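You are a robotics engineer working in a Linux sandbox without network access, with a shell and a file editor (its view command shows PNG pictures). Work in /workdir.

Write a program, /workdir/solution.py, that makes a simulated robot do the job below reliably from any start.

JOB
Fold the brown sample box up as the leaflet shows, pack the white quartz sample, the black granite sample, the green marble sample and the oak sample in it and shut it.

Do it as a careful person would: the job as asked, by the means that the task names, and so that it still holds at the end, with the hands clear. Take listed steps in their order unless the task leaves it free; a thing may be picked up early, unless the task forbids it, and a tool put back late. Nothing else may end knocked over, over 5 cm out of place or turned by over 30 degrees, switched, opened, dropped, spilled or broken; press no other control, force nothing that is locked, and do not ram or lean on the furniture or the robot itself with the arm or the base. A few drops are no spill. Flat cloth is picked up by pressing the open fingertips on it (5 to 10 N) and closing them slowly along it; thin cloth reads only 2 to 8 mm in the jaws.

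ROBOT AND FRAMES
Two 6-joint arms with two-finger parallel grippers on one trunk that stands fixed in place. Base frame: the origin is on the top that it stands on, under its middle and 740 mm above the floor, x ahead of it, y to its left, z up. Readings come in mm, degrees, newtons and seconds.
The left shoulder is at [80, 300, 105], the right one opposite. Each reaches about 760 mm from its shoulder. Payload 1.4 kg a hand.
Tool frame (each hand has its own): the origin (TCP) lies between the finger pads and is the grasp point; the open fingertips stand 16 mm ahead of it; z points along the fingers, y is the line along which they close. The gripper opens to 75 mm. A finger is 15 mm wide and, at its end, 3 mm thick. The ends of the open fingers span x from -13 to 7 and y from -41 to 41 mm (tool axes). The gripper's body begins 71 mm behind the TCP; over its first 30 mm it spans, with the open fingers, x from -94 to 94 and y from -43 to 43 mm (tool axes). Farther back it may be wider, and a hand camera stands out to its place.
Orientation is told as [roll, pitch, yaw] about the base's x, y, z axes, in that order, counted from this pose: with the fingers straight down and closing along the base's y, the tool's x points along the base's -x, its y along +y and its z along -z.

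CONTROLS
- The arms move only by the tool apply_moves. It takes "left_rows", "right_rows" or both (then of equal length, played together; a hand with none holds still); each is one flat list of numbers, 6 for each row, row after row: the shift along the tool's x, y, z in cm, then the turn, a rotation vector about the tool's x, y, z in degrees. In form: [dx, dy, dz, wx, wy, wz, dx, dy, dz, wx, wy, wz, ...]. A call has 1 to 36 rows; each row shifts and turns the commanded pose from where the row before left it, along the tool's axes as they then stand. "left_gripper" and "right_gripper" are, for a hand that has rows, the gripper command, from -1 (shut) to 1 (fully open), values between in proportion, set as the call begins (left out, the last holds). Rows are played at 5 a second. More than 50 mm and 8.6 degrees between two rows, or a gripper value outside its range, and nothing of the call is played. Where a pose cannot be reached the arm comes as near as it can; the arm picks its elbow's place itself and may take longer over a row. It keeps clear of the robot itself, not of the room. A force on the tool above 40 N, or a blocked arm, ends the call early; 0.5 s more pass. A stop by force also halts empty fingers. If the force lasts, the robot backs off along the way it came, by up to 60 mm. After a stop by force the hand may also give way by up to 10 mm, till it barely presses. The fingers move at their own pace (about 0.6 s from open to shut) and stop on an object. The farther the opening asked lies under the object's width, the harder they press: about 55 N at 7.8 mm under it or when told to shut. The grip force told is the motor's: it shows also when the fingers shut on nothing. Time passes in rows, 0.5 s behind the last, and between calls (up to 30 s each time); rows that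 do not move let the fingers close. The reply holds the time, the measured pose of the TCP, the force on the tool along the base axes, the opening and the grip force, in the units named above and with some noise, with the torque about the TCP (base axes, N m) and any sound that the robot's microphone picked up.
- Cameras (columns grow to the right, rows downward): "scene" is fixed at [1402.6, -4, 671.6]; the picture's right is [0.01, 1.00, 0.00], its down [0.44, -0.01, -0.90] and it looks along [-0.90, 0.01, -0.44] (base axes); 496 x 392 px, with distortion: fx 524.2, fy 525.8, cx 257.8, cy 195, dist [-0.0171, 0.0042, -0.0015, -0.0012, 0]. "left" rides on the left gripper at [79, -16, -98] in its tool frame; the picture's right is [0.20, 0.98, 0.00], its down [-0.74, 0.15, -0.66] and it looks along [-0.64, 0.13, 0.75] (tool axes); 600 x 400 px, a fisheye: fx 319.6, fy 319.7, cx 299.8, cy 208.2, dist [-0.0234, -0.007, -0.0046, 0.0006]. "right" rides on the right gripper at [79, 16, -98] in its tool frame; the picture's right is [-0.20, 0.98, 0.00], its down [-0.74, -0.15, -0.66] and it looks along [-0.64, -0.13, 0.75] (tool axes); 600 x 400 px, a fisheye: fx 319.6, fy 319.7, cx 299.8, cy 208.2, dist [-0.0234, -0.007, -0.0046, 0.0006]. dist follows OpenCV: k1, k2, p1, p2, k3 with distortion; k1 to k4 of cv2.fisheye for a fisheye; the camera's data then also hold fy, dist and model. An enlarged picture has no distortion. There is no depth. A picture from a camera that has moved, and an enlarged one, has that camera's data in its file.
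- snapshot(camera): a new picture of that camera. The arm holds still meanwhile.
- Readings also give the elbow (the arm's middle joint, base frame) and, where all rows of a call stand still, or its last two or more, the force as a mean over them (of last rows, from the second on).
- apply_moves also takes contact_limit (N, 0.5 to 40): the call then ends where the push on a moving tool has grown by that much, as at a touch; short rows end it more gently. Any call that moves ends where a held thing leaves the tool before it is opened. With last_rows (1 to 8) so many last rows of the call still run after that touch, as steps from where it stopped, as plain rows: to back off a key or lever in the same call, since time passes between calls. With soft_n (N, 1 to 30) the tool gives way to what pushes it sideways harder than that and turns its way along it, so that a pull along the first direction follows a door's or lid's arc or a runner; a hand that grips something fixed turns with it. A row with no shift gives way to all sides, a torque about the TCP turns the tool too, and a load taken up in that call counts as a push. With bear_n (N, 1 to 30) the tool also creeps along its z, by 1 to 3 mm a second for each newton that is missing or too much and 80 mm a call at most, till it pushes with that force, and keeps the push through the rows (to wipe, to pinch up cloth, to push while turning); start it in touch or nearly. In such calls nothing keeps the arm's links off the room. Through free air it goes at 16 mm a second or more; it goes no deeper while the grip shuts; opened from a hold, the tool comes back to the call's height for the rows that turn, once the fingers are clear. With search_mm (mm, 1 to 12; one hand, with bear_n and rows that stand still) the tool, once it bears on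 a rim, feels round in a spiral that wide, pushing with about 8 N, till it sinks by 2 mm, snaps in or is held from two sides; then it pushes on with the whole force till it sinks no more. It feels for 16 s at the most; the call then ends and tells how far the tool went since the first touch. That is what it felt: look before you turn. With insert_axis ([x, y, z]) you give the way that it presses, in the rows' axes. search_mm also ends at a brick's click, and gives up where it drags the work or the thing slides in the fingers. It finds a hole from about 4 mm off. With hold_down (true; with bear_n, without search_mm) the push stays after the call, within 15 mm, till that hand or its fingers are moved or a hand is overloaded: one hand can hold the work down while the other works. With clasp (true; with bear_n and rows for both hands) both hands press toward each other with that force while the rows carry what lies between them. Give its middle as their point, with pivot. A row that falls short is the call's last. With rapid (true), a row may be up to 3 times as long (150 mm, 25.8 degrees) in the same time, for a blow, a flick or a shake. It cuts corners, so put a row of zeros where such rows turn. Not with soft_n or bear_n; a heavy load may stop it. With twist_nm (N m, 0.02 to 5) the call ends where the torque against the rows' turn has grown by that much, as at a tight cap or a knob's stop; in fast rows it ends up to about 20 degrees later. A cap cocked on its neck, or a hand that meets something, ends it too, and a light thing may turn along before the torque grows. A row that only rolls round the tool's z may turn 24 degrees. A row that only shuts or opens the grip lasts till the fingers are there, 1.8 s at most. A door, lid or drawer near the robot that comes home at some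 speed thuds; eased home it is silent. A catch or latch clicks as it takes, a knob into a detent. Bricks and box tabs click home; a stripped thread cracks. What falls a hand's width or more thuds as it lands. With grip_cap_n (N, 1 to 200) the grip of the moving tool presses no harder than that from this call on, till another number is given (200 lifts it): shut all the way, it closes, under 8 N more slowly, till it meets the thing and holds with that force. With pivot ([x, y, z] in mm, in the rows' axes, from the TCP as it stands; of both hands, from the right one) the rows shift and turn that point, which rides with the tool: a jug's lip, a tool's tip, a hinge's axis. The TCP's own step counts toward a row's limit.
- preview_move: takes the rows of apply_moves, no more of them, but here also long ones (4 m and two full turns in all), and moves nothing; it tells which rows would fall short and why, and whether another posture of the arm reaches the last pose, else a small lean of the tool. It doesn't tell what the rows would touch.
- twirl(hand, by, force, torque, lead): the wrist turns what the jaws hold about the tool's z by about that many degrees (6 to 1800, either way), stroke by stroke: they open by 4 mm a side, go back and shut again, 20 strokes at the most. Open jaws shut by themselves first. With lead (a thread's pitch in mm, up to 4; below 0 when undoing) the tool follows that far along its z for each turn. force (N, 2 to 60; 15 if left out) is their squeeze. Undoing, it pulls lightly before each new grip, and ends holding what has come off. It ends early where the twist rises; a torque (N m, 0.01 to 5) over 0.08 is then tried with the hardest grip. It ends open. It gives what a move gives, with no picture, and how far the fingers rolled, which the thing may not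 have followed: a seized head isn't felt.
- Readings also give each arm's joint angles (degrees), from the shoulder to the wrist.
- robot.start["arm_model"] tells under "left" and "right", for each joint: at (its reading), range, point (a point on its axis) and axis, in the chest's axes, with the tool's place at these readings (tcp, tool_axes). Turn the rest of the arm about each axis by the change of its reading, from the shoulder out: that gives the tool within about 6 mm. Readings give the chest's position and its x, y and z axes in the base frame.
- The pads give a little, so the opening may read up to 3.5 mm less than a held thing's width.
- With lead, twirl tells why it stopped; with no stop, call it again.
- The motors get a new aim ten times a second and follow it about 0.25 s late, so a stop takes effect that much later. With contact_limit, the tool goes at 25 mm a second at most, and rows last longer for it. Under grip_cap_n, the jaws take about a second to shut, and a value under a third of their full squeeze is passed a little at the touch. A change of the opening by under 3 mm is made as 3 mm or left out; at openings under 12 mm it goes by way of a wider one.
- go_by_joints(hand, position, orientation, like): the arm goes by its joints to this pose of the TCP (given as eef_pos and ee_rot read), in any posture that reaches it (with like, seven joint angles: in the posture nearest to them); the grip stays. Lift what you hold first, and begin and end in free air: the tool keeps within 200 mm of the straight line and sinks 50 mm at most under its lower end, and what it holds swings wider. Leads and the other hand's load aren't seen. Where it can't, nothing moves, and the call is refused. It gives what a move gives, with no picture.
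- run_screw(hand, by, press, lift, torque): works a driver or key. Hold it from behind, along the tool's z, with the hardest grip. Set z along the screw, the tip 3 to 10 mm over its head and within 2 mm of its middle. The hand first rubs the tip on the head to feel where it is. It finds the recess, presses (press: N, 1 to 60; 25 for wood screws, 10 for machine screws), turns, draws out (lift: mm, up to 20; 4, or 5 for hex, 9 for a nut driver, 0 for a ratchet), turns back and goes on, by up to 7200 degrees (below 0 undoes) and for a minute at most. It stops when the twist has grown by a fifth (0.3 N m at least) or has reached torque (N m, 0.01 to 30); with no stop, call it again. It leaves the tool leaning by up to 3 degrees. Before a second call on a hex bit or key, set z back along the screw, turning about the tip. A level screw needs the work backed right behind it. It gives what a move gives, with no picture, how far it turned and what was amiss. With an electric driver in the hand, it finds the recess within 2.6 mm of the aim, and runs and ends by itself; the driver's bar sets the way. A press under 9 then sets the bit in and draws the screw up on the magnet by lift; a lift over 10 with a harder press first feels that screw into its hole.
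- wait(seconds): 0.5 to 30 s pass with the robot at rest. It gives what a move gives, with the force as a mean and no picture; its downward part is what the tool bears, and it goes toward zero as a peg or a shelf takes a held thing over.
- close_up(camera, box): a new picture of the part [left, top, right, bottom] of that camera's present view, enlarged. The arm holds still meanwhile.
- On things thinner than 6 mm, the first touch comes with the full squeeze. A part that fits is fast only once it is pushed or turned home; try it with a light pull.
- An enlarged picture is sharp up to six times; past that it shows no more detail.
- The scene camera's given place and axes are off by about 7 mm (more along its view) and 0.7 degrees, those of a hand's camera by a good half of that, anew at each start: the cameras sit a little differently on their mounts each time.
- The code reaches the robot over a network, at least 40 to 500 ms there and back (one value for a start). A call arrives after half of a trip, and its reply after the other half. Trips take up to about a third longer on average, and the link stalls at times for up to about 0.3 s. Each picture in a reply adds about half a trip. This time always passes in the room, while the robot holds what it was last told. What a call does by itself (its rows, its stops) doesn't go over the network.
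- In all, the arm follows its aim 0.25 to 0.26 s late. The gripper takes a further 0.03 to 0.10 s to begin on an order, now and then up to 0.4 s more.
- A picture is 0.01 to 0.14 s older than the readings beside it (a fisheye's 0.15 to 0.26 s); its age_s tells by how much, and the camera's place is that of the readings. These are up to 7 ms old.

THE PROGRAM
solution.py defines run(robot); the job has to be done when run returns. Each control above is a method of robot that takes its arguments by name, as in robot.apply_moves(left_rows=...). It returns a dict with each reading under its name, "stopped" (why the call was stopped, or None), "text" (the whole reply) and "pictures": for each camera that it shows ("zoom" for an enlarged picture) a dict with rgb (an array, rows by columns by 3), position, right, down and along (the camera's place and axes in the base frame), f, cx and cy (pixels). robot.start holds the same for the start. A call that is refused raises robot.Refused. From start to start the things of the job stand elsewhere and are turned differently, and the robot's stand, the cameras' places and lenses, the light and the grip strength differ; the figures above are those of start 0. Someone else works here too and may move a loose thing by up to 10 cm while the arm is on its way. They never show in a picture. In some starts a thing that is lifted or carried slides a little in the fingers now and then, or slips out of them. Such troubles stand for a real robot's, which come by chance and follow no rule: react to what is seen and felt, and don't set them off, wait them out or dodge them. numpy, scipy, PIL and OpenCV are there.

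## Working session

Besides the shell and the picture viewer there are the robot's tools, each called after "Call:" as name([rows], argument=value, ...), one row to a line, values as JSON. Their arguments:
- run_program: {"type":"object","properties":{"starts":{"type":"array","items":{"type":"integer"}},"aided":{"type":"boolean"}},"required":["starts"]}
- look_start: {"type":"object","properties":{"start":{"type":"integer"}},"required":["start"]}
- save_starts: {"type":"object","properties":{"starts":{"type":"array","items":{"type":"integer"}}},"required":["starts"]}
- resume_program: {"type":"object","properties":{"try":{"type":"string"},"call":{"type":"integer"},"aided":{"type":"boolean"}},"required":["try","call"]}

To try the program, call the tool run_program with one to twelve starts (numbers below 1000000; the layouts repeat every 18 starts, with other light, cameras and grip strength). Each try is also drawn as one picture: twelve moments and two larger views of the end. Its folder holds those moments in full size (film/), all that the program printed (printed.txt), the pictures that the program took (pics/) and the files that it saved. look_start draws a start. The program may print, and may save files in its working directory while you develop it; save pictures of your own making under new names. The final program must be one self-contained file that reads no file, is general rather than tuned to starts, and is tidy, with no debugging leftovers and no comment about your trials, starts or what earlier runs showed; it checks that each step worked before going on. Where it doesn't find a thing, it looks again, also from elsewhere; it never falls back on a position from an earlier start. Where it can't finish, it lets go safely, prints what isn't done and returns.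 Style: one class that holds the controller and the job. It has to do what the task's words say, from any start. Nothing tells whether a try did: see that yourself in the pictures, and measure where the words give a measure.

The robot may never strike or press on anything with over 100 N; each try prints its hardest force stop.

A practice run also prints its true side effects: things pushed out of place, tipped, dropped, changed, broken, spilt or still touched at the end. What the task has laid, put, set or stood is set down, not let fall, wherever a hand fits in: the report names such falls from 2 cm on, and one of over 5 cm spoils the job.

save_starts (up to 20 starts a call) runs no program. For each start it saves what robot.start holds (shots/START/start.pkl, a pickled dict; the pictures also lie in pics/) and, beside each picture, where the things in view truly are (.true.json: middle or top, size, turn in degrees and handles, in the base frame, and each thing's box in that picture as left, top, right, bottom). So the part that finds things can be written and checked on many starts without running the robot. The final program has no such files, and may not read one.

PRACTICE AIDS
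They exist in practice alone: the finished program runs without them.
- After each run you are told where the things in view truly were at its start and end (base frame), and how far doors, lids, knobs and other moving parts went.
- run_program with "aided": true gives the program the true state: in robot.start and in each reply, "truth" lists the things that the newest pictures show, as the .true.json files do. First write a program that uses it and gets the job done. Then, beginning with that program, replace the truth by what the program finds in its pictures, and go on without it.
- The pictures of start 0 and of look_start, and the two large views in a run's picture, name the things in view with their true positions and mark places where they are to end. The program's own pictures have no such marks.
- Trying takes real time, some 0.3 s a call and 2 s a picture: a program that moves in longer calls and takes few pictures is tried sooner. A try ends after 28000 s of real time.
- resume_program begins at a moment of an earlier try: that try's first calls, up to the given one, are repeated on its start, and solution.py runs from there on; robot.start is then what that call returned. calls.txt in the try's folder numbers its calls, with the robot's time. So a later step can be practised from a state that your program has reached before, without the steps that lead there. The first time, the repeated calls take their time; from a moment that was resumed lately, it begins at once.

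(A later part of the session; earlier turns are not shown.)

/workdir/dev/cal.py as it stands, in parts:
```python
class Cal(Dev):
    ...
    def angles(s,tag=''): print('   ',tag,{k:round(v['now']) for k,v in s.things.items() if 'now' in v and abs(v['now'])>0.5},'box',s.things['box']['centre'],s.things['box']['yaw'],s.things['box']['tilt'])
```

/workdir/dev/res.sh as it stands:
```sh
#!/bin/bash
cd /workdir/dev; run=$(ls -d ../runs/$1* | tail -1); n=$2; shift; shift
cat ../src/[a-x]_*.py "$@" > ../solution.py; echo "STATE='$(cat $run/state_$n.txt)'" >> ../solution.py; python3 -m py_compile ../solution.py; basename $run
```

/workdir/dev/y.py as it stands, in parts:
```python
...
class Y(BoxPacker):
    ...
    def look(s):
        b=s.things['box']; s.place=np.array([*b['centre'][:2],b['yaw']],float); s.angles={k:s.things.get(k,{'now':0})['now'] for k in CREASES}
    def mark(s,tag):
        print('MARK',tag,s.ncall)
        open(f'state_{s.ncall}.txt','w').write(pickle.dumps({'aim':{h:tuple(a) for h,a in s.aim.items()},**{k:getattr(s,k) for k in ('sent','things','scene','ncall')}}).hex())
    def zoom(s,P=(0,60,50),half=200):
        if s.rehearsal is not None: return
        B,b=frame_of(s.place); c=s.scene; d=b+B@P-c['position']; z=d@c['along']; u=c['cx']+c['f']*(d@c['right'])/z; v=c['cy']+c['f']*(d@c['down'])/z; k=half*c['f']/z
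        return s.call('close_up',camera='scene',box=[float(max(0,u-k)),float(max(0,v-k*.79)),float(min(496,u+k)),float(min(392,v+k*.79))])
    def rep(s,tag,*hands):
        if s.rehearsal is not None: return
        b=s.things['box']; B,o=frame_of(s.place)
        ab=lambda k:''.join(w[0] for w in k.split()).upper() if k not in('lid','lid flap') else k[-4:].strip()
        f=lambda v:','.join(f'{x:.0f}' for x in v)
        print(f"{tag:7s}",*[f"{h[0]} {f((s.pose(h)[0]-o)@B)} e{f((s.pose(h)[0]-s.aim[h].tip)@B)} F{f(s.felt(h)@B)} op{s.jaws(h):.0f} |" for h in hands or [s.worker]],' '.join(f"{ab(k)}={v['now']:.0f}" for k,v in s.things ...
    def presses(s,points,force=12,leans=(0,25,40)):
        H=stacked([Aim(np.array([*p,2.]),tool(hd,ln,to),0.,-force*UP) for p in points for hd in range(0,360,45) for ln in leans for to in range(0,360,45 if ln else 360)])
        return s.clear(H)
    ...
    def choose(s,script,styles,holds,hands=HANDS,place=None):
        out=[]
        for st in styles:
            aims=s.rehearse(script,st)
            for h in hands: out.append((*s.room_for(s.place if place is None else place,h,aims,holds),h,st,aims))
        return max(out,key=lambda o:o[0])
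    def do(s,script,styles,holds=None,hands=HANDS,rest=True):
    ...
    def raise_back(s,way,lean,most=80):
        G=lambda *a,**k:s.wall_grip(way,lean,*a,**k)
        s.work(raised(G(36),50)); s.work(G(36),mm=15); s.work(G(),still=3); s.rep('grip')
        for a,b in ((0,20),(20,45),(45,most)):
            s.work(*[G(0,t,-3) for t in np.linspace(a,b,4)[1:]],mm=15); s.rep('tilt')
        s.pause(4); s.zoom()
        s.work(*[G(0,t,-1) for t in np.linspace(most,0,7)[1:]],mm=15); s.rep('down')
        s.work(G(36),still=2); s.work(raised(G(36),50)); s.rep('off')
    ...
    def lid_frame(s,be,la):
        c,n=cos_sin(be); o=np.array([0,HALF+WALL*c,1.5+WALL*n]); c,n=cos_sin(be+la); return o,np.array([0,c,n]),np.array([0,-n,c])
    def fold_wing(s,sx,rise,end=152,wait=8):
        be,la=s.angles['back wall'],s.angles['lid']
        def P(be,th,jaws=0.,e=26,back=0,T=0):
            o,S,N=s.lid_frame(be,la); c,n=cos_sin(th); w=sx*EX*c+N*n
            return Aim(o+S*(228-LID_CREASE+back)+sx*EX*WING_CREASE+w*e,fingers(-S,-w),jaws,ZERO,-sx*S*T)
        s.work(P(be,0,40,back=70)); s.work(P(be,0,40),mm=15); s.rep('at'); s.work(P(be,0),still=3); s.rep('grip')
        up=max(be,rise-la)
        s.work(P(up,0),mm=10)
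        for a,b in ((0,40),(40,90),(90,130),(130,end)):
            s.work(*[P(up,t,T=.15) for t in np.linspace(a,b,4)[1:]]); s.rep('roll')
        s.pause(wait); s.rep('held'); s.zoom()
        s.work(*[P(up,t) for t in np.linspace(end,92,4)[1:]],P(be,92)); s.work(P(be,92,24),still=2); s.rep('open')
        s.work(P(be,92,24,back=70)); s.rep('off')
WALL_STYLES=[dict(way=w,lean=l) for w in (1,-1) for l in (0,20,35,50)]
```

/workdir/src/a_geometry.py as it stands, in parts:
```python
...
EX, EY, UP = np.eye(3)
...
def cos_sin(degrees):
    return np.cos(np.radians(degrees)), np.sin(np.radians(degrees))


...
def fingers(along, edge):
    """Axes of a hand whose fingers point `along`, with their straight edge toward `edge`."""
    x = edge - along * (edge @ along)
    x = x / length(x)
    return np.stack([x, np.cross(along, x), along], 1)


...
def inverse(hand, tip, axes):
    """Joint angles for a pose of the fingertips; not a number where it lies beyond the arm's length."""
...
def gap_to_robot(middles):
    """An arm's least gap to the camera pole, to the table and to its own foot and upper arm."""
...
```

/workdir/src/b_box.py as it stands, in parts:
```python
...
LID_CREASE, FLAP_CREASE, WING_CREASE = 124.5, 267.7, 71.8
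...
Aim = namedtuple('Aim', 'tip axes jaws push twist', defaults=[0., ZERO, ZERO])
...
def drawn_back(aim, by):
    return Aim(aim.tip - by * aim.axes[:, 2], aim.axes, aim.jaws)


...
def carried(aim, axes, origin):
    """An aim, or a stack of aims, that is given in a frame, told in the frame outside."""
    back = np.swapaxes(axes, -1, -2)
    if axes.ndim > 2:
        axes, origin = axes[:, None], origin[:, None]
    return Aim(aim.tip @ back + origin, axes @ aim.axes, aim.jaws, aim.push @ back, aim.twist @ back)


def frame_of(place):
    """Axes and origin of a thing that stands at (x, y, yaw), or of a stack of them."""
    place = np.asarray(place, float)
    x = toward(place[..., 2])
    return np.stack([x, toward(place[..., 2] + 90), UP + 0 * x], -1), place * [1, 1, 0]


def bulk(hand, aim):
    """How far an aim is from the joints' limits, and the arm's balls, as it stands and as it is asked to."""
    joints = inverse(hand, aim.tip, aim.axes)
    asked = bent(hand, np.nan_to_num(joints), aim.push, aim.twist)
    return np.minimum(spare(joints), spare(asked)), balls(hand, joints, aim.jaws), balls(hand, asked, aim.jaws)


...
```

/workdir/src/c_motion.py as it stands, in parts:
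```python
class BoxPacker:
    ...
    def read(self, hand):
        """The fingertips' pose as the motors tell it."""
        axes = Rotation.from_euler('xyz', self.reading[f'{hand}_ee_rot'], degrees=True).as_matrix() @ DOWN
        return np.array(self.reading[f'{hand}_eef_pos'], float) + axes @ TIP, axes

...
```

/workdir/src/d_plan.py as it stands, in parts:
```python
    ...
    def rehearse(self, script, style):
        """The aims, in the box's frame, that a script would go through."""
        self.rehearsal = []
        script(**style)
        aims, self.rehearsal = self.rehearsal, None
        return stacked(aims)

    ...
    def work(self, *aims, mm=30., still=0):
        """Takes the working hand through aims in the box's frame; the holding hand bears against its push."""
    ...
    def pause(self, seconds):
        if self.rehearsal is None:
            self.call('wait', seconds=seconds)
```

View /workdir/pics/tmp.png

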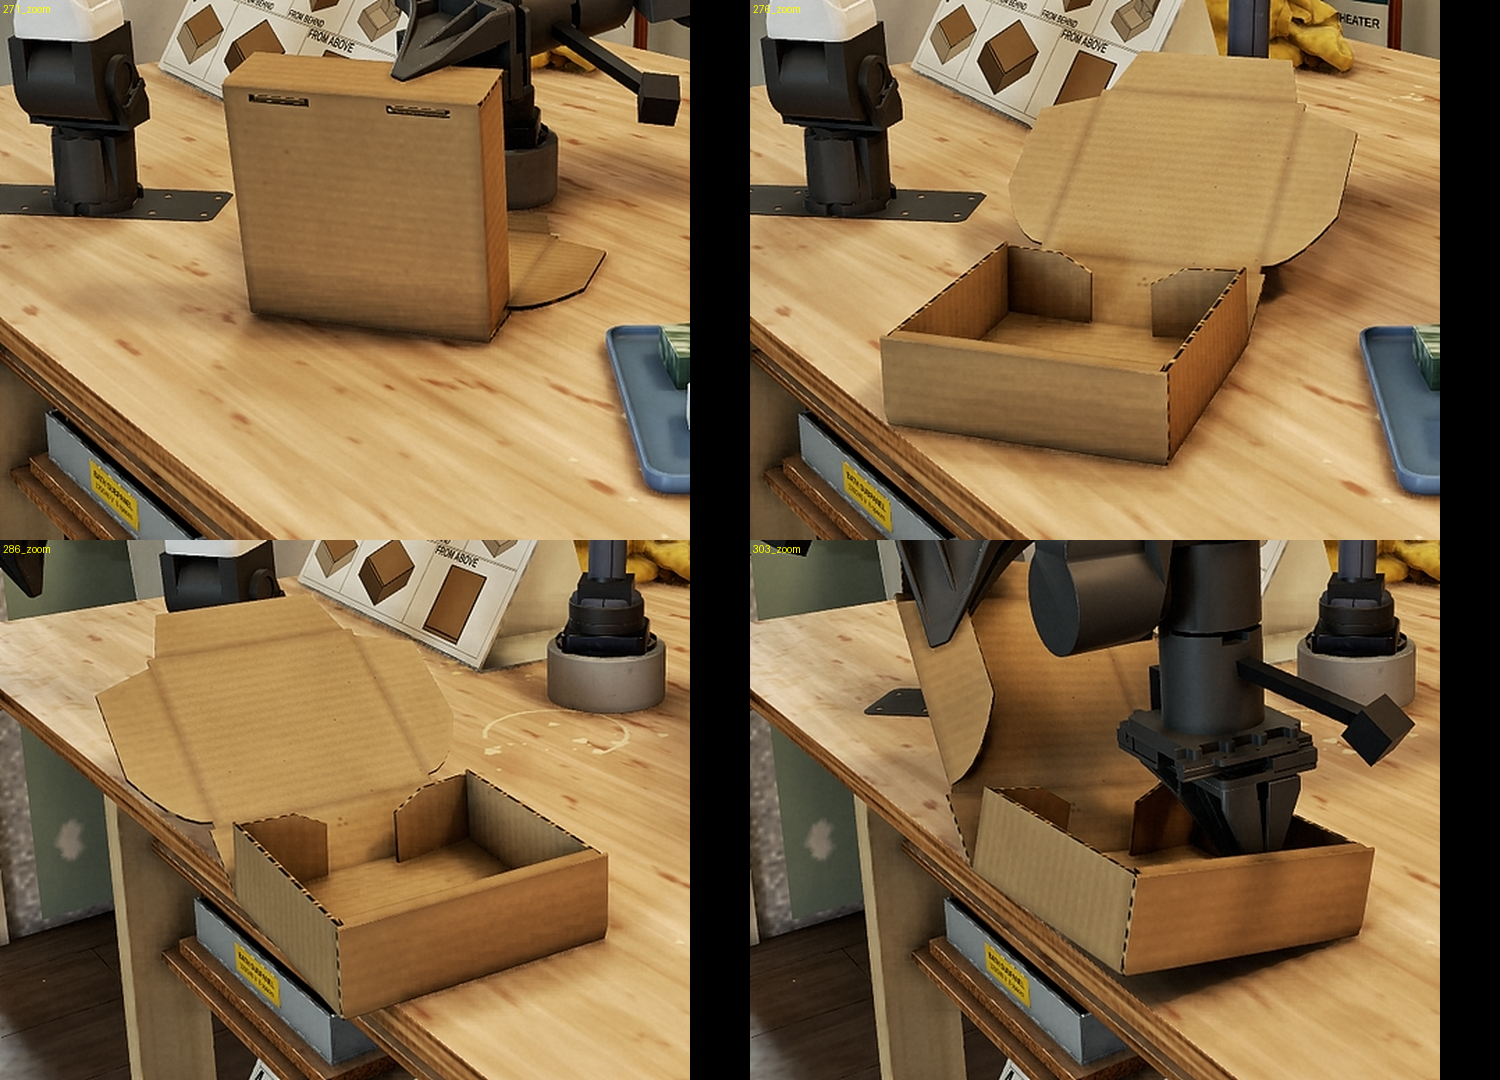

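```bash
cd /workdir/dev; python3 - <<'E'
s=open('y.py').read()
a=s.index('    def fold_wing'); b=s.index('WALL_STYLES')
s=s[:a]+'''    def fold_wing(s,sx,rise,tau=30,end=148,wait=8):
        be,la=s.angles['back wall'],s.angles['lid']; ct,st=cos_sin(tau)
        def P(be,th,jaws=0.,e=23,back=0,T=0):
            o,S,N=s.lid_frame(be,la); c,n=cos_sin(th); w=sx*EX*c+N*n
            return drawn_back(Aim(o+S*(226-LID_CREASE)+sx*EX*WING_CREASE+w*e,fingers(-S*ct-w*st,-w),jaws),back)._replace(twist=-sx*S*T)
        s.work(P(be,0,40,back=55)); s.work(P(be,0,40),mm=15); s.rep('at'); s.work(P(be,0),still=3); s.rep('grip')
        up=max(be,rise-la)
        s.work(P(up,0),mm=10)
        for a,b in ((0,90),(90,130),(130,end)):
            s.work(*[P(up,t,T=.15) for t in np.linspace(a,b,5)[1:]]); s.rep('roll')
        s.pause(wait); s.rep('held'); s.zoom()
        s.work(*[P(up,t) for t in np.linspace(end,92,4)[1:]],P(be,92)); s.work(P(be,92,24),still=2); s.rep('open')
        s.work(P(be,92,24,back=55)); s.rep('off')
    def fold_flap(s,way,tau,low=15,end=120,wait=8):
        be,la=s.angles['back wall'],s.angles['lid']; ct,st=cos_sin(tau)
        def P(be,ph,jaws=0.,back=0,T=0):
            o,S,N=s.lid_frame(be,la); c,n=cos_sin(ph); f=S*c+N*n
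            return drawn_back(Aim(o+S*(FLAP_CREASE-LID_CREASE)+f*14-way*EX*5,fingers(-f*ct-way*EX*st,-way*EX),jaws),back)._replace(twist=EX*T)
        s.work(P(be,0,40,back=55)); s.work(P(be,0,40),mm=15); s.rep('at'); s.work(P(be,0),still=3); s.rep('grip')
        for a,b in ((0,60),(60,95),(95,end)):
            s.work(*[P(be+(low-la-be)*t/end,t,T=.15) for t in np.linspace(a,b,5)[1:]]); s.rep('roll')
        s.pause(wait); s.rep('held'); s.zoom()
        s.work(*[P(low-la+(be-low+la)*t,end-(end-70)*t) for t in (.33,.67,1)]); s.work(P(be,70,24),still=2); s.rep('open')
        s.work(P(be,70,24,back=55)); s.rep('off')
    def pinch_flap(s,way,tau,shut=5,wait=4):
        be,la=s.angles['back wall'],s.angles['lid']; ct,st=cos_sin(tau); o,S,N=s.lid_frame(be,la)
        def P(d,jaws,mid,push=0): return Aim(o+S*(FLAP_CREASE-LID_CREASE+d)+N*mid,fingers(-S*ct-way*EX*st,-way*EX),jaws,-S*push)
        s.work(P(45,44,8)); s.work(P(10,44,8,1),P(-8,40,10,3)._replace(jaws=44),mm=10); s.rep('push')
        s.work(P(-30,34,13,3),mm=10); s.rep('push'); s.work(P(-32,8,3)._replace(jaws=shut),still=3,mm=8); s.rep('pinch')
        s.pause(wait); s.rep('held'); s.zoom()
        s.work(P(-32,50,18),still=1); s.work(P(45,50,18),mm=15); s.rep('off')
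'''+s[b:]
s=s.replace('most=80','most=90').replace('s.pause(4); s.zoom()','s.pause(8)')
open('y.py','w').write(s)
E
cat > e23.py <<'E'
MOCK=False
def fake(d,place=None,**a):
    if not MOCK: return
    if place: d.things['box'].update(centre=[*place[:2],2],yaw=place[2])
    for k,v in a.items(): d.things[k.replace('_',' ')]={'now':v}
    d.look()
def scan(robot):
    d=Y(robot); fake(d,back_wall=44)
    H=d.presses([(0,-40),(0,-10)],leans=(0,30))
    for yaw in (90,105,120,135,150):
      for x,y in ((300,0),(360,0),(420,0),(300,-80),(360,-80),(420,-80),(300,80),(360,80)):
        r=[d.choose(d.fold_wing,[dict(sx=sx,rise=r,tau=t) for r in (44,60,75) for t in (25,40)],H,place=(x,y,yaw)) for sx in (-1,1)]
        r+=[d.choose(d.fold_flap,[dict(way=w,tau=t,low=l) for w in (1,-1) for t in (0,20,40) for l in (15,30)],H,place=(x,y,yaw))]
        r+=[d.choose(d.pinch_flap,[dict(way=w,tau=t) for w in (1,-1) for t in (0,20,40)],H,place=(x,y,yaw))]
        print(yaw,x,y,*[f"{round(o[0])} {o[2][0]} {list(o[3].values())} |" if o[0]>-10 else '- |' for o in r])
E
./res.sh 046 210 y.py e23.py; time python3 mock.py scan
```

```text
046_start6
90 300 0 - | - | - | - |
90 360 0 - | - | - | - |
90 420 0 - | - | - | - |
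90 300 -80 - | - | - | - |
90 360 -80 - | - | - | - |
90 420 -80 10 r [-1, 44, 25] | - | - | - |
90 300 80 - | - | - | - |
90 360 80 - | - | - | - |
105 300 0 - | - | - | - |
105 360 0 15 r [-1, 44, 25] | - | - | - |
105 420 0 42 r [-1, 44, 25] | - | - | 29 r [-1, 40] |
105 300 -80 - | - | - | - |
105 360 -80 - | - | - | 8 r [-1, 40] |
105 420 -80 18 r [-1, 44, 25] | - | - | 18 r [-1, 20] |
105 300 80 - | - | - | - |
105 360 80 -1 r [-1, 44, 25] | - | - | - |
120 300 0 - | - | - | 17 r [-1, 40] |
120 360 0 46 r [-1, 44, 25] | - | - | 48 r [-1, 20] |
120 420 0 34 r [-1, 44, 25] | - | - | 34 r [1, 0] |
120 300 -80 - | - | - | - |
120 360 -80 4 r [-1, 44, 25] | - | - | - |
120 420 -80 19 r [-1, 44, 25] | - | - | 19 r [1, 0] |
120 300 80 7 r [-1, 60, 25] | - | - | 6 r [-1, 40] |
120 360 80 50 r [-1, 44, 25] | - | - | 52 r [-1, 40] |
135 300 0 13 r [-1, 44, 25] | - | - | 30 r [-1, 0] |
135 360 0 36 r [-1, 44, 25] | - | - | 49 r [1, 0] |
135 420 0 42 r [-1, 44, 25] | - | - | 42 r [1, 0] |
135 300 -80 - | - | - | - |
135 360 -80 -10 r [-1, 44, 25] | - | - | - |
135 420 -80 -4 r [-1, 44, 25] | 14 r [1, 44, 25] | - | 19 r [1, 20] |
135 300 80 38 r [-1, 44, 25] | - | - | 61 r [-1, 20] |
135 360 80 55 r [-1, 44, 25] | - | - | 55 r [-1, 0] |
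150 300 0 -5 r [-1, 44, 25] | - | - | 4 r [-1, 0] |
150 360 0 -8 r [-1, 44, 25] | 16 r [1, 44, 25] | - | 50 r [1, 20] |
150 420 0 - | 43 r [1, 44, 25] | - | 43 r [1, 40] |
150 300 -80 - | - | - | - |
150 360 -80 - | - | - | 8 r [1, 40] |
150 420 -80 - | 16 r [1, 44, 25] | - | 21 r [-1, 0] |
150 300 80 46 r [-1, 44, 25] | - | - | 62 r [1, 0] |
150 360 80 41 r [-1, 44, 25] | - | - | 56 r [1, 20] |
real	0m5.954s
user	0m5.478s
sys	0m0.216s
```

```bash
cd /workdir/dev; python3 - <<'E'
s=open('e23.py').read()
s=s.replace("H=d.presses([(0,-40),(0,-10)],leans=(0,30))","H=None").replace("(90,105,120,135,150)","(105,120,135,150,165)").replace("(300,0),(360,0),(420,0),(300,-80),(360,-80),(420,-80),(300,80),(360,80)","(330,0),(390,0),(450,0),(330,-60),(390,-60),(450,-60),(330,-120),(390,-120)").replace("for t in (25,40)","for t in (25,)").replace("for t in (0,20,40) for l in (15,30)","for t in (0,20,40,60) for l in (15,30,45)")
open('e23.py','w').write(s)
E
./res.sh 046 210 y.py e23.py; time python3 mock.py scan
```

```text
046_start6
105 330 0 -6 r [-1, 44, 25] | - | - | - |
105 390 0 37 r [-1, 44, 25] | - | 1 r [-1, 60, 15] | 9 r [-1, 40] |
105 450 0 50 r [-1, 44, 25] | - | - | 45 r [-1, 40] |
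105 330 -60 - | - | - | - |
105 390 -60 25 r [-1, 44, 25] | - | - | 36 r [-1, 40] |
105 450 -60 51 r [-1, 44, 25] | -6 r [1, 44, 25] | - | 62 r [-1, 40] |
105 330 -120 - | - | - | - |
105 390 -120 1 r [-1, 44, 25] | - | - | -8 r [1, 0] |
120 330 0 25 r [-1, 44, 25] | - | - | 36 r [-1, 40] |
120 390 0 51 r [-1, 44, 25] | - | - | 72 r [-1, 40] |
120 450 0 58 r [-1, 44, 25] | - | - | 97 r [-1, 40] |
120 330 -60 -9 r [-1, 44, 25] | - | - | - |
120 390 -60 33 r [-1, 44, 25] | - | - | 48 r [-1, 0] |
120 450 -60 55 r [-1, 44, 25] | - | - | 83 r [-1, 20] |
120 330 -120 - | - | - | - |
120 390 -120 3 r [-1, 44, 25] | - | - | - |
135 330 0 26 r [-1, 44, 25] | - | - | 47 r [-1, 0] |
135 390 0 43 r [-1, 44, 25] | - | - | 79 r [-1, 0] |
135 450 0 48 r [-1, 44, 25] | - | - | 103 r [-1, 0] |
135 330 -60 -7 r [-1, 44, 25] | - | - | - |
135 390 -60 5 r [-1, 44, 25] | -9 r [1, 44, 25] | - | 46 r [1, 20] |
135 450 -60 9 r [-1, 44, 25] | 13 r [1, 44, 25] | - | 86 r [-1, 0] |
135 330 -120 - | - | - | - |
135 390 -120 - | - | - | 7 r [1, 20] |
150 330 0 -5 r [-1, 44, 25] | -8 r [1, 44, 25] | - | 42 r [1, 20] |
150 390 0 - | 36 r [1, 44, 25] | - | 69 r [-1, 0] |
150 450 0 - | 50 r [1, 44, 25] | - | 90 r [-1, 0] |
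150 330 -60 - | - | - | - |
150 390 -60 - | 18 r [1, 44, 25] | - | 35 r [1, 40] |
150 450 -60 - | 40 r [1, 44, 25] | 1 r [1, 60, 30] | 54 r [-1, 0] |
150 330 -120 - | - | - | - |
150 390 -120 - | - | - | -3 r [-1, 0] |
165 330 0 - | 5 r [1, 44, 25] | - | 21 r [-1, 0] |
165 390 0 - | 23 r [1, 44, 25] | - | 35 r [-1, 0] |
165 450 0 - | -8 r [1, 44, 25] | - | 37 r [-1, 0] |
165 330 -60 - | - | - | - |
165 390 -60 - | - | - | -1 r [-1, 0] |
165 450 -60 - | - | - | 1 r [-1, 0] |
165 330 -120 - | - | - | - |
165 390 -120 - | - | - | - |
real	0m6.353s
user	0m5.988s
sys	0m0.217s
```

```bash
cd /workdir/dev; python3 - <<'E'
s=open('e23.py').read()
s=s.replace("H=None","H=d.presses([(0,-45),(0,-10),(40,-45),(-40,-45)],leans=(0,30))").replace("(105,120,135,150,165)","(120,130,140,150,165)").replace("(330,0),(390,0),(450,0),(330,-60),(390,-60),(450,-60),(330,-120),(390,-120)","(330,60),(390,60),(330,0),(390,0),(450,0),(390,-60),(450,-60)").replace("rise=r,tau=t) for r in (44,60,75) for t in (25,)","rise=r,tau=t,end=142) for r in (44,60) for t in (15,)").replace("low=l) for w in (1,-1) for t in (0,20,40,60) for l in (15,30,45)","low=4,end=112) for w in (1,-1) for t in (0,20,40)")
open('e23.py','w').write(s)
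E
./res.sh 046 210 y.py e23.py; time python3 mock.py scan
```

```text
046_start6
120 330 60 44 r [-1, 60, 15, 142] | - | - | 44 r [-1, 40] |
120 390 60 53 r [-1, 44, 15, 142] | - | - | 52 r [-1, 40] |
120 330 0 27 r [-1, 60, 15, 142] | - | - | 36 r [-1, 40] |
120 390 0 49 r [-1, 44, 15, 142] | - | - | 48 r [-1, 20] |
120 450 0 34 r [-1, 44, 15, 142] | - | - | 34 r [1, 0] |
120 390 -60 42 r [-1, 44, 15, 142] | - | - | 42 r [-1, 0] |
120 450 -60 25 r [-1, 44, 15, 142] | - | - | 24 r [1, 0] |
130 330 60 61 r [-1, 44, 15, 142] | - | - | 60 r [-1, 20] |
130 390 60 55 r [-1, 44, 15, 142] | - | - | 54 r [1, 0] |
130 330 0 38 r [-1, 60, 15, 142] | - | - | 32 r [-1, 20] |
130 390 0 50 r [-1, 44, 15, 142] | - | - | 50 r [1, 0] |
130 450 0 42 r [-1, 44, 15, 142] | -6 r [1, 44, 15, 142] | - | 42 r [1, 0] |
130 390 -60 45 r [-1, 44, 15, 142] | -7 r [1, 44, 15, 142] | - | 44 r [1, 0] |
130 450 -60 30 r [-1, 44, 15, 142] | 24 r [1, 44, 15, 142] | - | 29 r [1, 0] |
140 330 60 62 r [-1, 44, 15, 142] | - | - | 61 r [1, 0] |
140 390 60 56 r [-1, 44, 15, 142] | - | - | 55 r [1, 0] |
140 330 0 46 r [-1, 44, 15, 142] | - | - | 47 r [1, 0] |
140 390 0 51 r [-1, 44, 15, 142] | 5 r [1, 44, 15, 142] | - | 51 r [1, 0] |
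140 450 0 44 r [-1, 44, 15, 142] | 44 r [1, 44, 15, 142] | - | 44 r [1, 20] |
140 390 -60 27 r [-1, 44, 15, 142] | 26 r [1, 44, 15, 142] | - | 42 r [1, 20] |
140 450 -60 32 r [-1, 44, 15, 142] | 32 r [1, 44, 15, 142] | - | 32 r [1, 40] |
150 330 60 62 r [-1, 44, 15, 142] | - | - | 63 r [1, 0] |
150 390 60 57 r [-1, 44, 15, 142] | 25 r [1, 44, 15, 142] | - | 57 r [1, 20] |
150 330 0 30 r [-1, 44, 15, 142] | 19 r [1, 44, 15, 142] | - | 42 r [1, 20] |
150 390 0 32 r [-1, 44, 15, 142] | 52 r [1, 44, 15, 142] | - | 53 r [1, 40] |
150 450 0 23 r [-1, 44, 15, 142] | 46 r [1, 44, 15, 142] | - | 45 r [1, 40] |
150 390 -60 -3 r [-1, 44, 15, 142] | 18 r [1, 44, 15, 142] | - | 35 r [1, 40] |
150 450 -60 - | 32 r [1, 44, 15, 142] | - | 32 r [-1, 0] |
165 330 60 17 r [-1, 44, 15, 142] | 51 r [1, 44, 15, 142] | - | 64 r [-1, 0] |
165 390 60 -8 r [-1, 44, 15, 142] | 45 r [1, 44, 15, 142] | - | 58 r [-1, 0] |
165 330 0 - | 10 r [1, 44, 15, 142] | - | 21 r [-1, 0] |
165 390 0 - | - | - | 35 r [-1, 0] |
165 450 0 - | - | - | 37 r [-1, 0] |
165 390 -60 - | - | - | -1 r [-1, 0] |
165 450 -60 - | - | - | 1 r [-1, 0] |
real	0m4.277s
user	0m4.268s
sys	0m0.092s
```

```bash
cd /workdir/dev; cat >> e23.py <<'E'
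def why(robot):
    d=Y(robot); fake(d,back_wall=44)
    for place in ((390,0,145),(390,0,110),(390,0,180)):
      for st in (dict(way=1,tau=0),dict(way=-1,tau=0),dict(way=-1,tau=30),dict(way=1,tau=30)):
        aims=d.rehearse(d.fold_flap,dict(st,low=4,end=112)); a=carried(aims,*frame_of(place)); r,b,k=bulk('right',a); q=inverse('right',a.tip,a.axes)
        print(place,st,[(int(r[i]),int(gap_to_robot(b[i]))) for i in (0,1,14,-1)],q[1],q[14])
E
./res.sh 046 210 y.py e23.py; time python3 mock.py why
```

```text
046_start6
(390, 0, 145) {'way': 1, 'tau': 0} [(-19, 67), (0, 65), (10, 85), (-30, 82)] [  17.   -52.7  142.    51.4   26.3 -118.5] [  41.2    9.7  119.1   76.5   -6.  -102.4]
(390, 0, 145) {'way': -1, 'tau': 0} [(15, 71), (36, 93), (11, 85), (-32, 72)] [ -4.3 -34.7 135.3  51.6  38.2  40.5] [ 27.1  14.4 113.1  75.8 -11.8  64.6]
(390, 0, 145) {'way': -1, 'tau': 30} [(-7, 35), (9, 55), (2, 40), (-41, 50)] [ -8.    0.1 116.9  78.   51.5   6.7] [ 11.8  29.3 104.6  84.6   6.   51.8]
(390, 0, 145) {'way': 1, 'tau': 30} [(19, 61), (25, 71), (18, 40), (-21, 106)] [ 66.8 -50.7 149.   41.5 -38.1 -79.6] [ 60.7  10.3 129.6  68.8 -27.4 -84.2]
(390, 0, 110) {'way': 1, 'tau': 0} [(11, -30), (30, -23), (13, 72), (-32, 55)] [ 94.3 -17.4 124.5  57.2 -43.8 -22. ] [ 61.5  17.9 108.1  74.1  16.9 -51.5]
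(390, 0, 110) {'way': -1, 'tau': 0} [(-51, 8), (-30, 37), (0, 85), (-29, 80)] [ 86.6 -35.9 135.   58.5 -41.3 148.1] [ 49.9  10.2 118.3  74.5  12.6 117.3]
(390, 0, 110) {'way': -1, 'tau': 30} [(13, 49), (8, 68), (13, 40), (-14, 108)] [ 47.8 -58.8 152.8  33.5   8.7 109.1] [ 32.6   3.5 136.1  59.   34.8 103.8]
(390, 0, 110) {'way': 1, 'tau': 30} [(-16, -62), (-2, -23), (-2, 37), (-99, 123)] [ 92.8  15.4 100.6  90.  -48.    7.6] [ 73.9  36.8  92.3  89.8   0.7 -43.4]
(390, 0, 180) {'way': 1, 'tau': 0} [(-37, 121), (-46, 122), (-37, 85), (-26, 93)] [-10.6   9.1  99.7  82.   45.  164.9] [  22.    16.8  108.8   64.8  -24.  -155.8]
(390, 0, 180) {'way': -1, 'tau': 0} [(-13, 43), (3, 78), (18, 85), (-99, 123)] [ -8.6  24.4  79.7  84.7  45.3 -12.3] [ 18.   30.3  89.3  69.  -24.6  19.9]
(390, 0, 180) {'way': -1, 'tau': 30} [(-99, 123), (-99, 123), (-21, 40), (-99, 123)] [ -2.9   nan   nan   nan  36.6 -30.2] [ 12.4  62.6  44.8 108.8 -15.3  24.5]
(390, 0, 180) {'way': 1, 'tau': 30} [(-54, 117), (-41, 118), (-50, 40), (-28, 122)] [  -6.3  -22.4  137.5   29.5   42.4 -159.2] [  25.4   -4.2  143.9   20.   -33.9 -167.9]
real	0m0.771s
user	0m0.849s
sys	0m0.087s
```

```bash
cd /workdir/dev; python3 - <<'E'
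s=open('y.py').read()
a=s.index("        s.work(*[P(low-la+(be"); b=s.index("    def pinch_flap")
s=s[:a]+'''        s.work(P(low-la+5,85),P(20-la,65)); s.work(P(20-la,60,44),still=2); s.rep('open')
        s.work(P(be-10,45,44,back=10),P(be,30,44,back=45)); s.rep('off')
'''+s[b:]
open('y.py','w').write(s)
E
cat >> e23.py <<'E'
def run(robot):
    d=Y(robot); d.hide=('LFE','RFE','IW','WT','LS','RS','FW','LBE','RBE')
    d.do(d.raise_back,WALL_STYLES); fake(d,back_wall=44)
    d.do(d.shift_box,[dict(w,to=(405,-25,145)) for w in WALL_STYLES]); fake(d,(405,-25,145)); d.zoom(); d.look(); d.mark('raised')
    H=lambda:d.presses([(0,-45),(0,-10)],leans=(0,30))
    for sx,e in ((-1,142),(1,150)):
        d.do(d.fold_wing,[dict(sx=sx,rise=r,tau=15,end=e) for r in (44,60)],H())
    d.zoom(); d.look(); d.mark('wings')
    d.do(d.fold_flap,[dict(way=w,tau=t,low=4,end=112) for w in (1,-1) for t in (0,20)],H()); d.zoom(); d.look(); d.mark('flap')
    d.do(d.pinch_flap,[dict(way=w,tau=t) for w in (1,-1) for t in (0,20)],H()); d.zoom(); d.look(); d.mark('pinched')
E
./res.sh 046 210 y.py e23.py; time python3 mock.py
```

```text
046_start6
DO raise_back left {'way': 1, 'lean': 35} room 30
DO shift_box left {'way': 1, 'lean': 35, 'to': (405, -25, 145)} room 51
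MARK raised 231
DO fold_wing right {'sx': -1, 'rise': 44, 'tau': 15, 'end': 142} room 35
DO fold_wing right {'sx': 1, 'rise': 44, 'tau': 15, 'end': 150} room 42
MARK wings 272
DO fold_flap right {'way': 1, 'tau': 20, 'low': 4, 'end': 112} room 36
MARK flap 292
DO pinch_flap right {'way': 1, 'tau': 20} room 42
MARK pinched 309
real	0m1.412s
user	0m1.462s
sys	0m0.086s
```

Call:
resume_program(try="runs/046_start6", call=210, aided=true)

```text
start 6: the program crashed; ended at 452 s after 25 calls; force stops 0; side effects: sample box is still touched; picture: runs/047_start6/film.png
truly, at the start (base frame, mm): brown sample box middle [239.0, -90.0, 2.0], turned 73.0 degrees; white quartz sample middle [400.0, 159.0, 14.0], turned -176.0 degrees; brown sample box inside top [237.0, -89.0, 3.0], turned 73.0 degrees; black granite sample middle [308.0, 244.0, 14.0], turned -176.0 degrees; green marble sample middle [321.0, 148.0, 14.0], turned -168.0 degrees; oak sample middle [388.0, 254.0, 14.0], turned -175.0 degrees; blue sample tray middle [354.0, 201.0, 6.0], turned -172.0 degrees; brown sample box left front ear middle [307.0, -216.0, 2.0], turned to -0.0 degrees (shut 90.0, open 0.0); brown sample box inner wall middle [387.0, -135.0, 2.0], turned to -0.0 degrees (shut 90.0, open 0.0); brown sample box wall top middle [361.0, -127.0, 2.0], turned to -0.0 degrees (shut 90.0, open 0.0); brown sample box front wall middle [335.0, -119.0, 2.0], turned to -0.0 degrees (shut 90.0, open 0.0); brown sample box left side middle [209.0, -186.0, 2.0], turned to -0.0 degrees (shut 90.0, open 0.0); brown sample box right front ear middle [366.0, -24.0, 2.0], turned to -0.0 degrees (shut 90.0, open 0.0); brown sample box right side middle [268.0, 6.0, 2.0],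 turned to -0.0 degrees (shut 90.0, open 0.0); brown sample box left back ear middle [114.0, -157.0, 2.0], turned to 0.0 degrees (shut 90.0, open 0.0); brown sample box right back ear middle [172.0, 35.0, 2.0], turned to 0.0 degrees (shut 90.0, open 0.0)
truly, at the end (base frame, mm): brown sample box middle [410.0, -26.0, 2.0], turned 145.0 degrees; white quartz sample middle [400.0, 159.0, 14.0], turned -176.0 degrees; brown sample box inside top [409.0, -28.0, 3.0], turned 145.0 degrees; black granite sample middle [308.0, 244.0, 14.0], turned -176.0 degrees; green marble sample middle [321.0, 148.0, 14.0], turned -168.0 degrees; oak sample middle [388.0, 254.0, 14.0], turned -175.0 degrees; brown sample box inner wall middle [451.0, 31.0, 27.0], turned to 95.6 degrees (shut 90.0, open 0.0); brown sample box front wall middle [455.0, 36.0, 26.0], turned to 89.4 degrees (shut 90.0, open 0.0); brown sample box wall top middle [453.0, 34.0, 50.0], turned to 83.5 degrees (shut 90.0, open 0.0); brown sample box right front ear middle [415.0, 61.0, 25.0], turned to 89.6 degrees (shut 90.0, open 0.0); brown sample box left front ear middle [491.0, 7.0, 25.0], turned to 89.6 degrees (shut 90.0, open 0.0); brown sample box right side middle [349.0, 18.0, 26.0], turned to 91.5 degrees (shut 90.0, open 0.0); brown sample box left side middle [472.0, -70.0, 26.0], turned to 91.5 degrees (shut 90.0, open 0.0); brown sample box right back ear middle [330.0, -54.0, 25.0], turned to 98.4 degrees (shut 90.0, open 0.0); brown sample box left back ear middle [408.0, -114.0, 25.0], turned to 89.8 degrees (shut 90.0, open 0.0); brown sample box lid flap middle [249.0, -253.0, 61.0], turned to 0.0 degrees (shut 90.0, open 0.0)
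truly, parts that move: brown sample box left front ear turns from 90 (shut) to 0 (open) degrees: -0 at the start, -0 to 89.9 on the way, 89.6 at the end; brown sample box inner wall turns from 90 (shut) to 0 (open) degrees: -0 at the start, -0 to 96.5 on the way, 95.6 at the end; brown sample box wall top turns from 90 (shut) to 0 (open) degrees: -0 at the start, -0 to 84.7 on the way, 83.5 at the end; brown sample box front wall turns from 90 (shut) to 0 (open) degrees: -0 at the start, -0 to 90.5 on the way, 89.4 at the end; brown sample box left side turns from 90 (shut) to 0 (open) degrees: -0 at the start, -0 to 91.6 on the way, 91.5 at the end; brown sample box right front ear turns from 90 (shut) to 0 (open) degrees: -0 at the start, -0 to 89.6 on the way, 89.6 at the end; brown sample box right side turns from 90 (shut) to 0 (open) degrees: -0 at the start, -0 to 91.6 on the way, 91.5 at the end; brown sample box left back ear turns from 90 (shut) to 0 (open) degrees: 0 at the start, 0 to 172 on the way, 89.8 at the end
DO raise_back left {'way': 1, 'lean': 35} room 30
grip    l 16,-74,22 e1,-1,0 F-0,0,-0 op9 |  | 351 -60 2 80 0 
tilt    l 16,-57,71 e1,-1,3 F-0,-1,-1 op9 | BW=16 | 345 -58 28 80 18 
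tilt    l 14,-15,123 e-1,-1,5 F-1,-1,-1 op9 | BW=43 | 327 -57 55 80 44 
tilt    l 13,97,154 e-2,-1,7 F2,2,-1 op9 | BW=89 | 277 -52 79 79 90 
down    l 15,-74,23 e-0,-1,2 F-0,0,-0 op9 | BW=12 | 350 -62 2 80 0 
off     l 15,-73,71 e-0,-0,-1 F0,-0,0 op36 | BW=17 | 350 -62 2 80 0 
DO shift_box left {'way': 1, 'lean': 35, 'to': (405, -25, 145)} room 51
slid    l 118,-70,27 e-1,-5,4 F0,0,-1 op9 | BW=17 | 410 -26 3 145 1 
MARK raised 231
DO fold_wing right {'sx': -1, 'rise': 44, 'tau': 15, 'end': 142} room 13
Traceback (most recent call last):
  File "solution.py", line 638, in run
    d.do(d.fold_wing,[dict(sx=sx,rise=r,tau=15,end=e) for r in (44,60)],H())
    ~~~~^^^^^^^^^^^^^^^^^^^^^^^^^^^^^^^^^^^^^^^^^^^^^^^^^^^^^^^^^^^^^^^^^^^^
  File "solution.py", line 543, in do
    s.travel(h,s.in_room(Aim(*(f[0] for f in aims)))); script(**st)
    ~~~~~~~~^^^^^^^^^^^^^^^^^^^^^^^^^^^^^^^^^^^^^^^^^
  File "solution.py", line 443, in travel
    raise RuntimeError(f'no free way for the {hand} hand')
RuntimeError: no free way for the right hand
```

```bash
cd /workdir/dev; python3 - <<'E'
s=open('e23.py').read()
s=s.replace("    d.do(d.raise_back,WALL_STYLES); fake(d,back_wall=44)\n","    d.do(d.shift_box,[dict(w,to=(400,-40,110)) for w in WALL_STYLES]); fake(d,(400,-40,110))\n    d.do(d.raise_back,WALL_STYLES); fake(d,back_wall=44)\n")
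open('e23.py','w').write(s)
E
./res.sh 046 210 y.py e23.py; time python3 mock.py
```

```text
046_start6
DO shift_box left {'way': 1, 'lean': 35, 'to': (400, -40, 110)} room 51
DO raise_back left {'way': 1, 'lean': 20} room 14
DO shift_box left {'way': 1, 'lean': 20, 'to': (405, -25, 145)} room 55
MARK raised 239
DO fold_wing right {'sx': -1, 'rise': 44, 'tau': 15, 'end': 142} room 35
DO fold_wing right {'sx': 1, 'rise': 44, 'tau': 15, 'end': 150} room 42
MARK wings 280
DO fold_flap right {'way': 1, 'tau': 20, 'low': 4, 'end': 112} room 36
MARK flap 300
DO pinch_flap right {'way': 1, 'tau': 20} room 42
MARK pinched 317
real	0m2.020s
user	0m1.729s
sys	0m0.170s
```

Call:
resume_program(try="runs/046_start6", call=210, aided=true)

```text
start 6: the program ran to its end; ended at 599 s after 90 calls; force stops 0; side effects: none; picture: runs/048_start6/film.png
truly, at the start (base frame, mm): brown sample box middle [239.0, -90.0, 2.0], turned 73.0 degrees; white quartz sample middle [400.0, 159.0, 14.0], turned -176.0 degrees; brown sample box inside top [237.0, -89.0, 3.0], turned 73.0 degrees; black granite sample middle [308.0, 244.0, 14.0], turned -176.0 degrees; green marble sample middle [321.0, 148.0, 14.0], turned -168.0 degrees; oak sample middle [388.0, 254.0, 14.0], turned -175.0 degrees; blue sample tray middle [354.0, 201.0, 6.0], turned -172.0 degrees; brown sample box left front ear middle [307.0, -216.0, 2.0], turned to -0.0 degrees (shut 90.0, open 0.0); brown sample box inner wall middle [387.0, -135.0, 2.0], turned to -0.0 degrees (shut 90.0, open 0.0); brown sample box wall top middle [361.0, -127.0, 2.0], turned to -0.0 degrees (shut 90.0, open 0.0); brown sample box front wall middle [335.0, -119.0, 2.0], turned to -0.0 degrees (shut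 90.0, open 0.0); brown sample box left side middle [209.0, -186.0, 2.0], turned to -0.0 degrees (shut 90.0, open 0.0); brown sample box right front ear middle [366.0, -24.0, 2.0], turned to -0.0 degrees (shut 90.0, open 0.0); brown sample box right side middle [268.0, 6.0, 2.0], turned to -0.0 degrees (shut 90.0, open 0.0); brown sample box left back ear middle [114.0, -157.0, 2.0], turned to 0.0 degrees (shut 90.0, open 0.0); brown sample box right back ear middle [172.0, 35.0, 2.0], turned to 0.0 degrees (shut 90.0, open 0.0)
truly, at the end (base frame, mm): brown sample box middle [403.0, -26.0, 2.0], turned 145.0 degrees; white quartz sample middle [400.0, 159.0, 14.0], turned -176.0 degrees; brown sample box inside top [402.0, -28.0, 3.0], turned 145.0 degrees; black granite sample middle [308.0, 244.0, 14.0], turned -176.0 degrees; green marble sample middle [321.0, 148.0, 14.0], turned -168.0 degrees; oak sample middle [388.0, 254.0, 14.0], turned -175.0 degrees; brown sample box lid flap middle [255.0, -237.0, 92.0], turned to 58.1 degrees (shut 90.0, open 0.0); brown sample box left lid wing middle [358.0, -219.0, 64.0], turned to 83.5 degrees (shut 90.0, open 0.0); brown sample box lid middle [295.0, -180.0, 46.0], turned to -0.3 degrees (shut 90.0, open 0.0); blue sample tray middle [354.0, 201.0, 6.0], turned -172.0 degrees; brown sample box right lid wing middle [237.0, -135.0, 64.0], turned to 84.5 degrees (shut 90.0, open 0.0); brown sample box back wall middle [346.0, -108.0, 11.0], turned to 22.0 degrees (shut 90.0, open 0.0); brown sample box left back ear middle [401.0, -115.0, 25.0], turned to 89.8 degrees (shut 90.0, open 0.0); red t-shirt middle [78.0, 531.0, 34.0], its own corners (two of the hem, then the upper outer ends) [[115.0, 537.0, 1.0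], [67.0, 503.0, 1.0], [34.0, 442.0, 1.0], [83.0, 598.0, 1.0]], the middle of its top edge [51.0, 509.0, 60.0], 17% lying open; brown sample box right back ear middle [322.0, -55.0, 25.0], turned to 98.4 degrees (shut 90.0, open 0.0); brown sample box right front ear middle [406.0, 60.0, 25.0], turned to 89.6 degrees (shut 90.0, open 0.0)
truly, parts that move: brown sample box left front ear turns from 90 (shut) to 0 (open) degrees: -0 at the start, -0 to 89.6 on the way, 89.6 at the end; brown sample box inner wall turns from 90 (shut) to 0 (open) degrees: -0 at the start, -0 to 96.4 on the way, 95.3 at the end; brown sample box wall top turns from 90 (shut) to 0 (open) degrees: -0 at the start, -0 to 85 on the way, 83.8 at the end; brown sample box front wall turns from 90 (shut) to 0 (open) degrees: -0 at the start, -0 to 90.5 on the way, 89.4 at the end; brown sample box left side turns from 90 (shut) to 0 (open) degrees: -0 at the start, -0 to 91.5 on the way, 91.2 at the end; brown sample box right front ear turns from 90 (shut) to 0 (open) degrees: -0 at the start, -0 to 89.6 on the way, 89.6 at the end; brown sample box right side turns from 90 (shut) to 0 (open) degrees: -0 at the start, -0 to 91.6 on the way, 91.2 at the end; brown sample box left back ear turns from 90 (shut) to 0 (open) degrees: 0 at the start, 0 to 91.1 on the way, 89.8 at the end
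, 145)} room 52
slid    l 73,-61,21 e1,2,-2 F0,-0,1 op9 | BW=38 | 403 -25 2 145 0 
MARK raised 239
DO fold_wing right {'sx': -1, 'rise': 44, 'tau': 15, 'end': 142} room 40
at      r -96,196,93 e-1,1,1 F0,-1,-1 op40 | BW=38 | 403 -25 2 145 0 
grip    r -95,196,92 e-0,1,-1 F0,-1,0 op2 | BW=38 lid=-5 | 403 -25 2 145 0 
roll    r -75,169,119 e-4,1,-3 F0,0,2 op2 | BW=38 lid=-3 LLW=89 | 403 -25 2 145 0 
roll    r -61,172,118 e-4,0,-0 F1,-0,1 op2 | BW=38 lid=-2 LLW=130 | 403 -25 2 145 0 
roll    r -58,175,116 e-4,1,0 F1,-0,1 op2 | BW=38 lid=-2 LLW=141 flap=-8 | 403 -25 2 145 0 
held    r -58,175,116 e-4,1,0 F1,-0,1 op2 | BW=38 lid=-2 LLW=141 flap=-8 | 403 -25 2 145 0 
open    r -75,183,109 e-4,2,-2 F1,-1,1 op24 | BW=38 lid=-3 LLW=84 | 402 -25 2 145 0 
off     r -72,215,153 e-1,-1,-1 F0,0,1 op24 | BW=38 lid=-3 LLW=84 | 402 -25 2 145 0 
DO fold_wing right {'sx': 1, 'rise': 44, 'tau': 15, 'end': 150} room 27
at      r 95,194,97 e0,1,2 F-2,-5,-2 op40 | BW=40 lid=-3 LLW=84 | 402 -25 2 145 0 
grip    r 95,194,96 e0,1,1 F-1,-3,-2 op2 | BW=40 LLW=84 | 402 -25 2 145 0 
roll    r 71,165,122 e-0,-2,-2 F1,1,2 op2 | BW=40 RLW=89 LLW=84 | 402 -25 2 145 0 
roll    r 55,169,119 e-2,-1,-0 F1,-0,0 op2 | BW=40 RLW=130 LLW=84 flap=-2 | 403 -27 2 146 0 
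roll    r 49,178,114 e-3,4,-1 F2,-3,-1 op2 | BW=40 lid=-4 RLW=142 LLW=84 flap=-14 | 403 -26 3 146 1 
held    r 50,178,114 e-2,3,-1 F2,-3,-1 op2 | BW=40 lid=-4 RLW=143 LLW=84 flap=-13 | 403 -26 3 145 1 
open    r 70,179,112 e-1,0,-1 F1,0,1 op24 | BW=40 lid=-3 RLW=85 LLW=84 | 403 -27 2 145 0 
off     r 71,212,157 e0,-0,-0 F-0,0,0 op24 | BW=40 lid=-3 RLW=85 LLW=84 | 403 -27 2 145 0 
MARK wings 280
DO fold_flap right {'way': -1, 'tau': 0, 'low': 4, 'end': 112} room 20
at      r 5,237,131 e0,-1,2 F-0,-0,-1 op40 | BW=40 lid=-3 RLW=85 LLW=84 | 403 -27 2 145 0 
grip    r 5,237,131 e-0,-1,2 F0,-1,-1 op2 | BW=40 RLW=85 LLW=84 flap=-2 | 403 -27 2 145 0 
roll    r 7,259,83 e2,1,2 F-0,0,-2 op2 | BW=40 RLW=85 LLW=84 flap=56 | 403 -26 2 145 0 
roll    r 9,267,49 e4,5,2 F-1,0,-1 op2 | BW=40 RLW=85 LLW=84 flap=92 | 403 -27 2 145 0 
roll    r 10,268,35 e5,7,5 F-1,0,-2 op2 | BW=40 RLW=85 LLW=84 flap=109 | 403 -27 2 145 0 
held    r 10,267,35 e5,7,5 F-1,0,-2 op2 | BW=40 RLW=85 LLW=84 flap=109 | 403 -26 2 145 0 
open    r 6,259,84 e1,1,2 F-0,-1,-2 op44 | BW=40 RLW=85 LLW=84 flap=58 | 403 -26 2 145 0 
off     r 7,248,173 e2,-1,-2 F-0,1,2 op44 | BW=22 RLW=85 LLW=84 flap=58 | 403 -26 2 145 0 
MARK flap 300
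DO pinch_flap right {'way': -1, 'tau': 20} room -20
```

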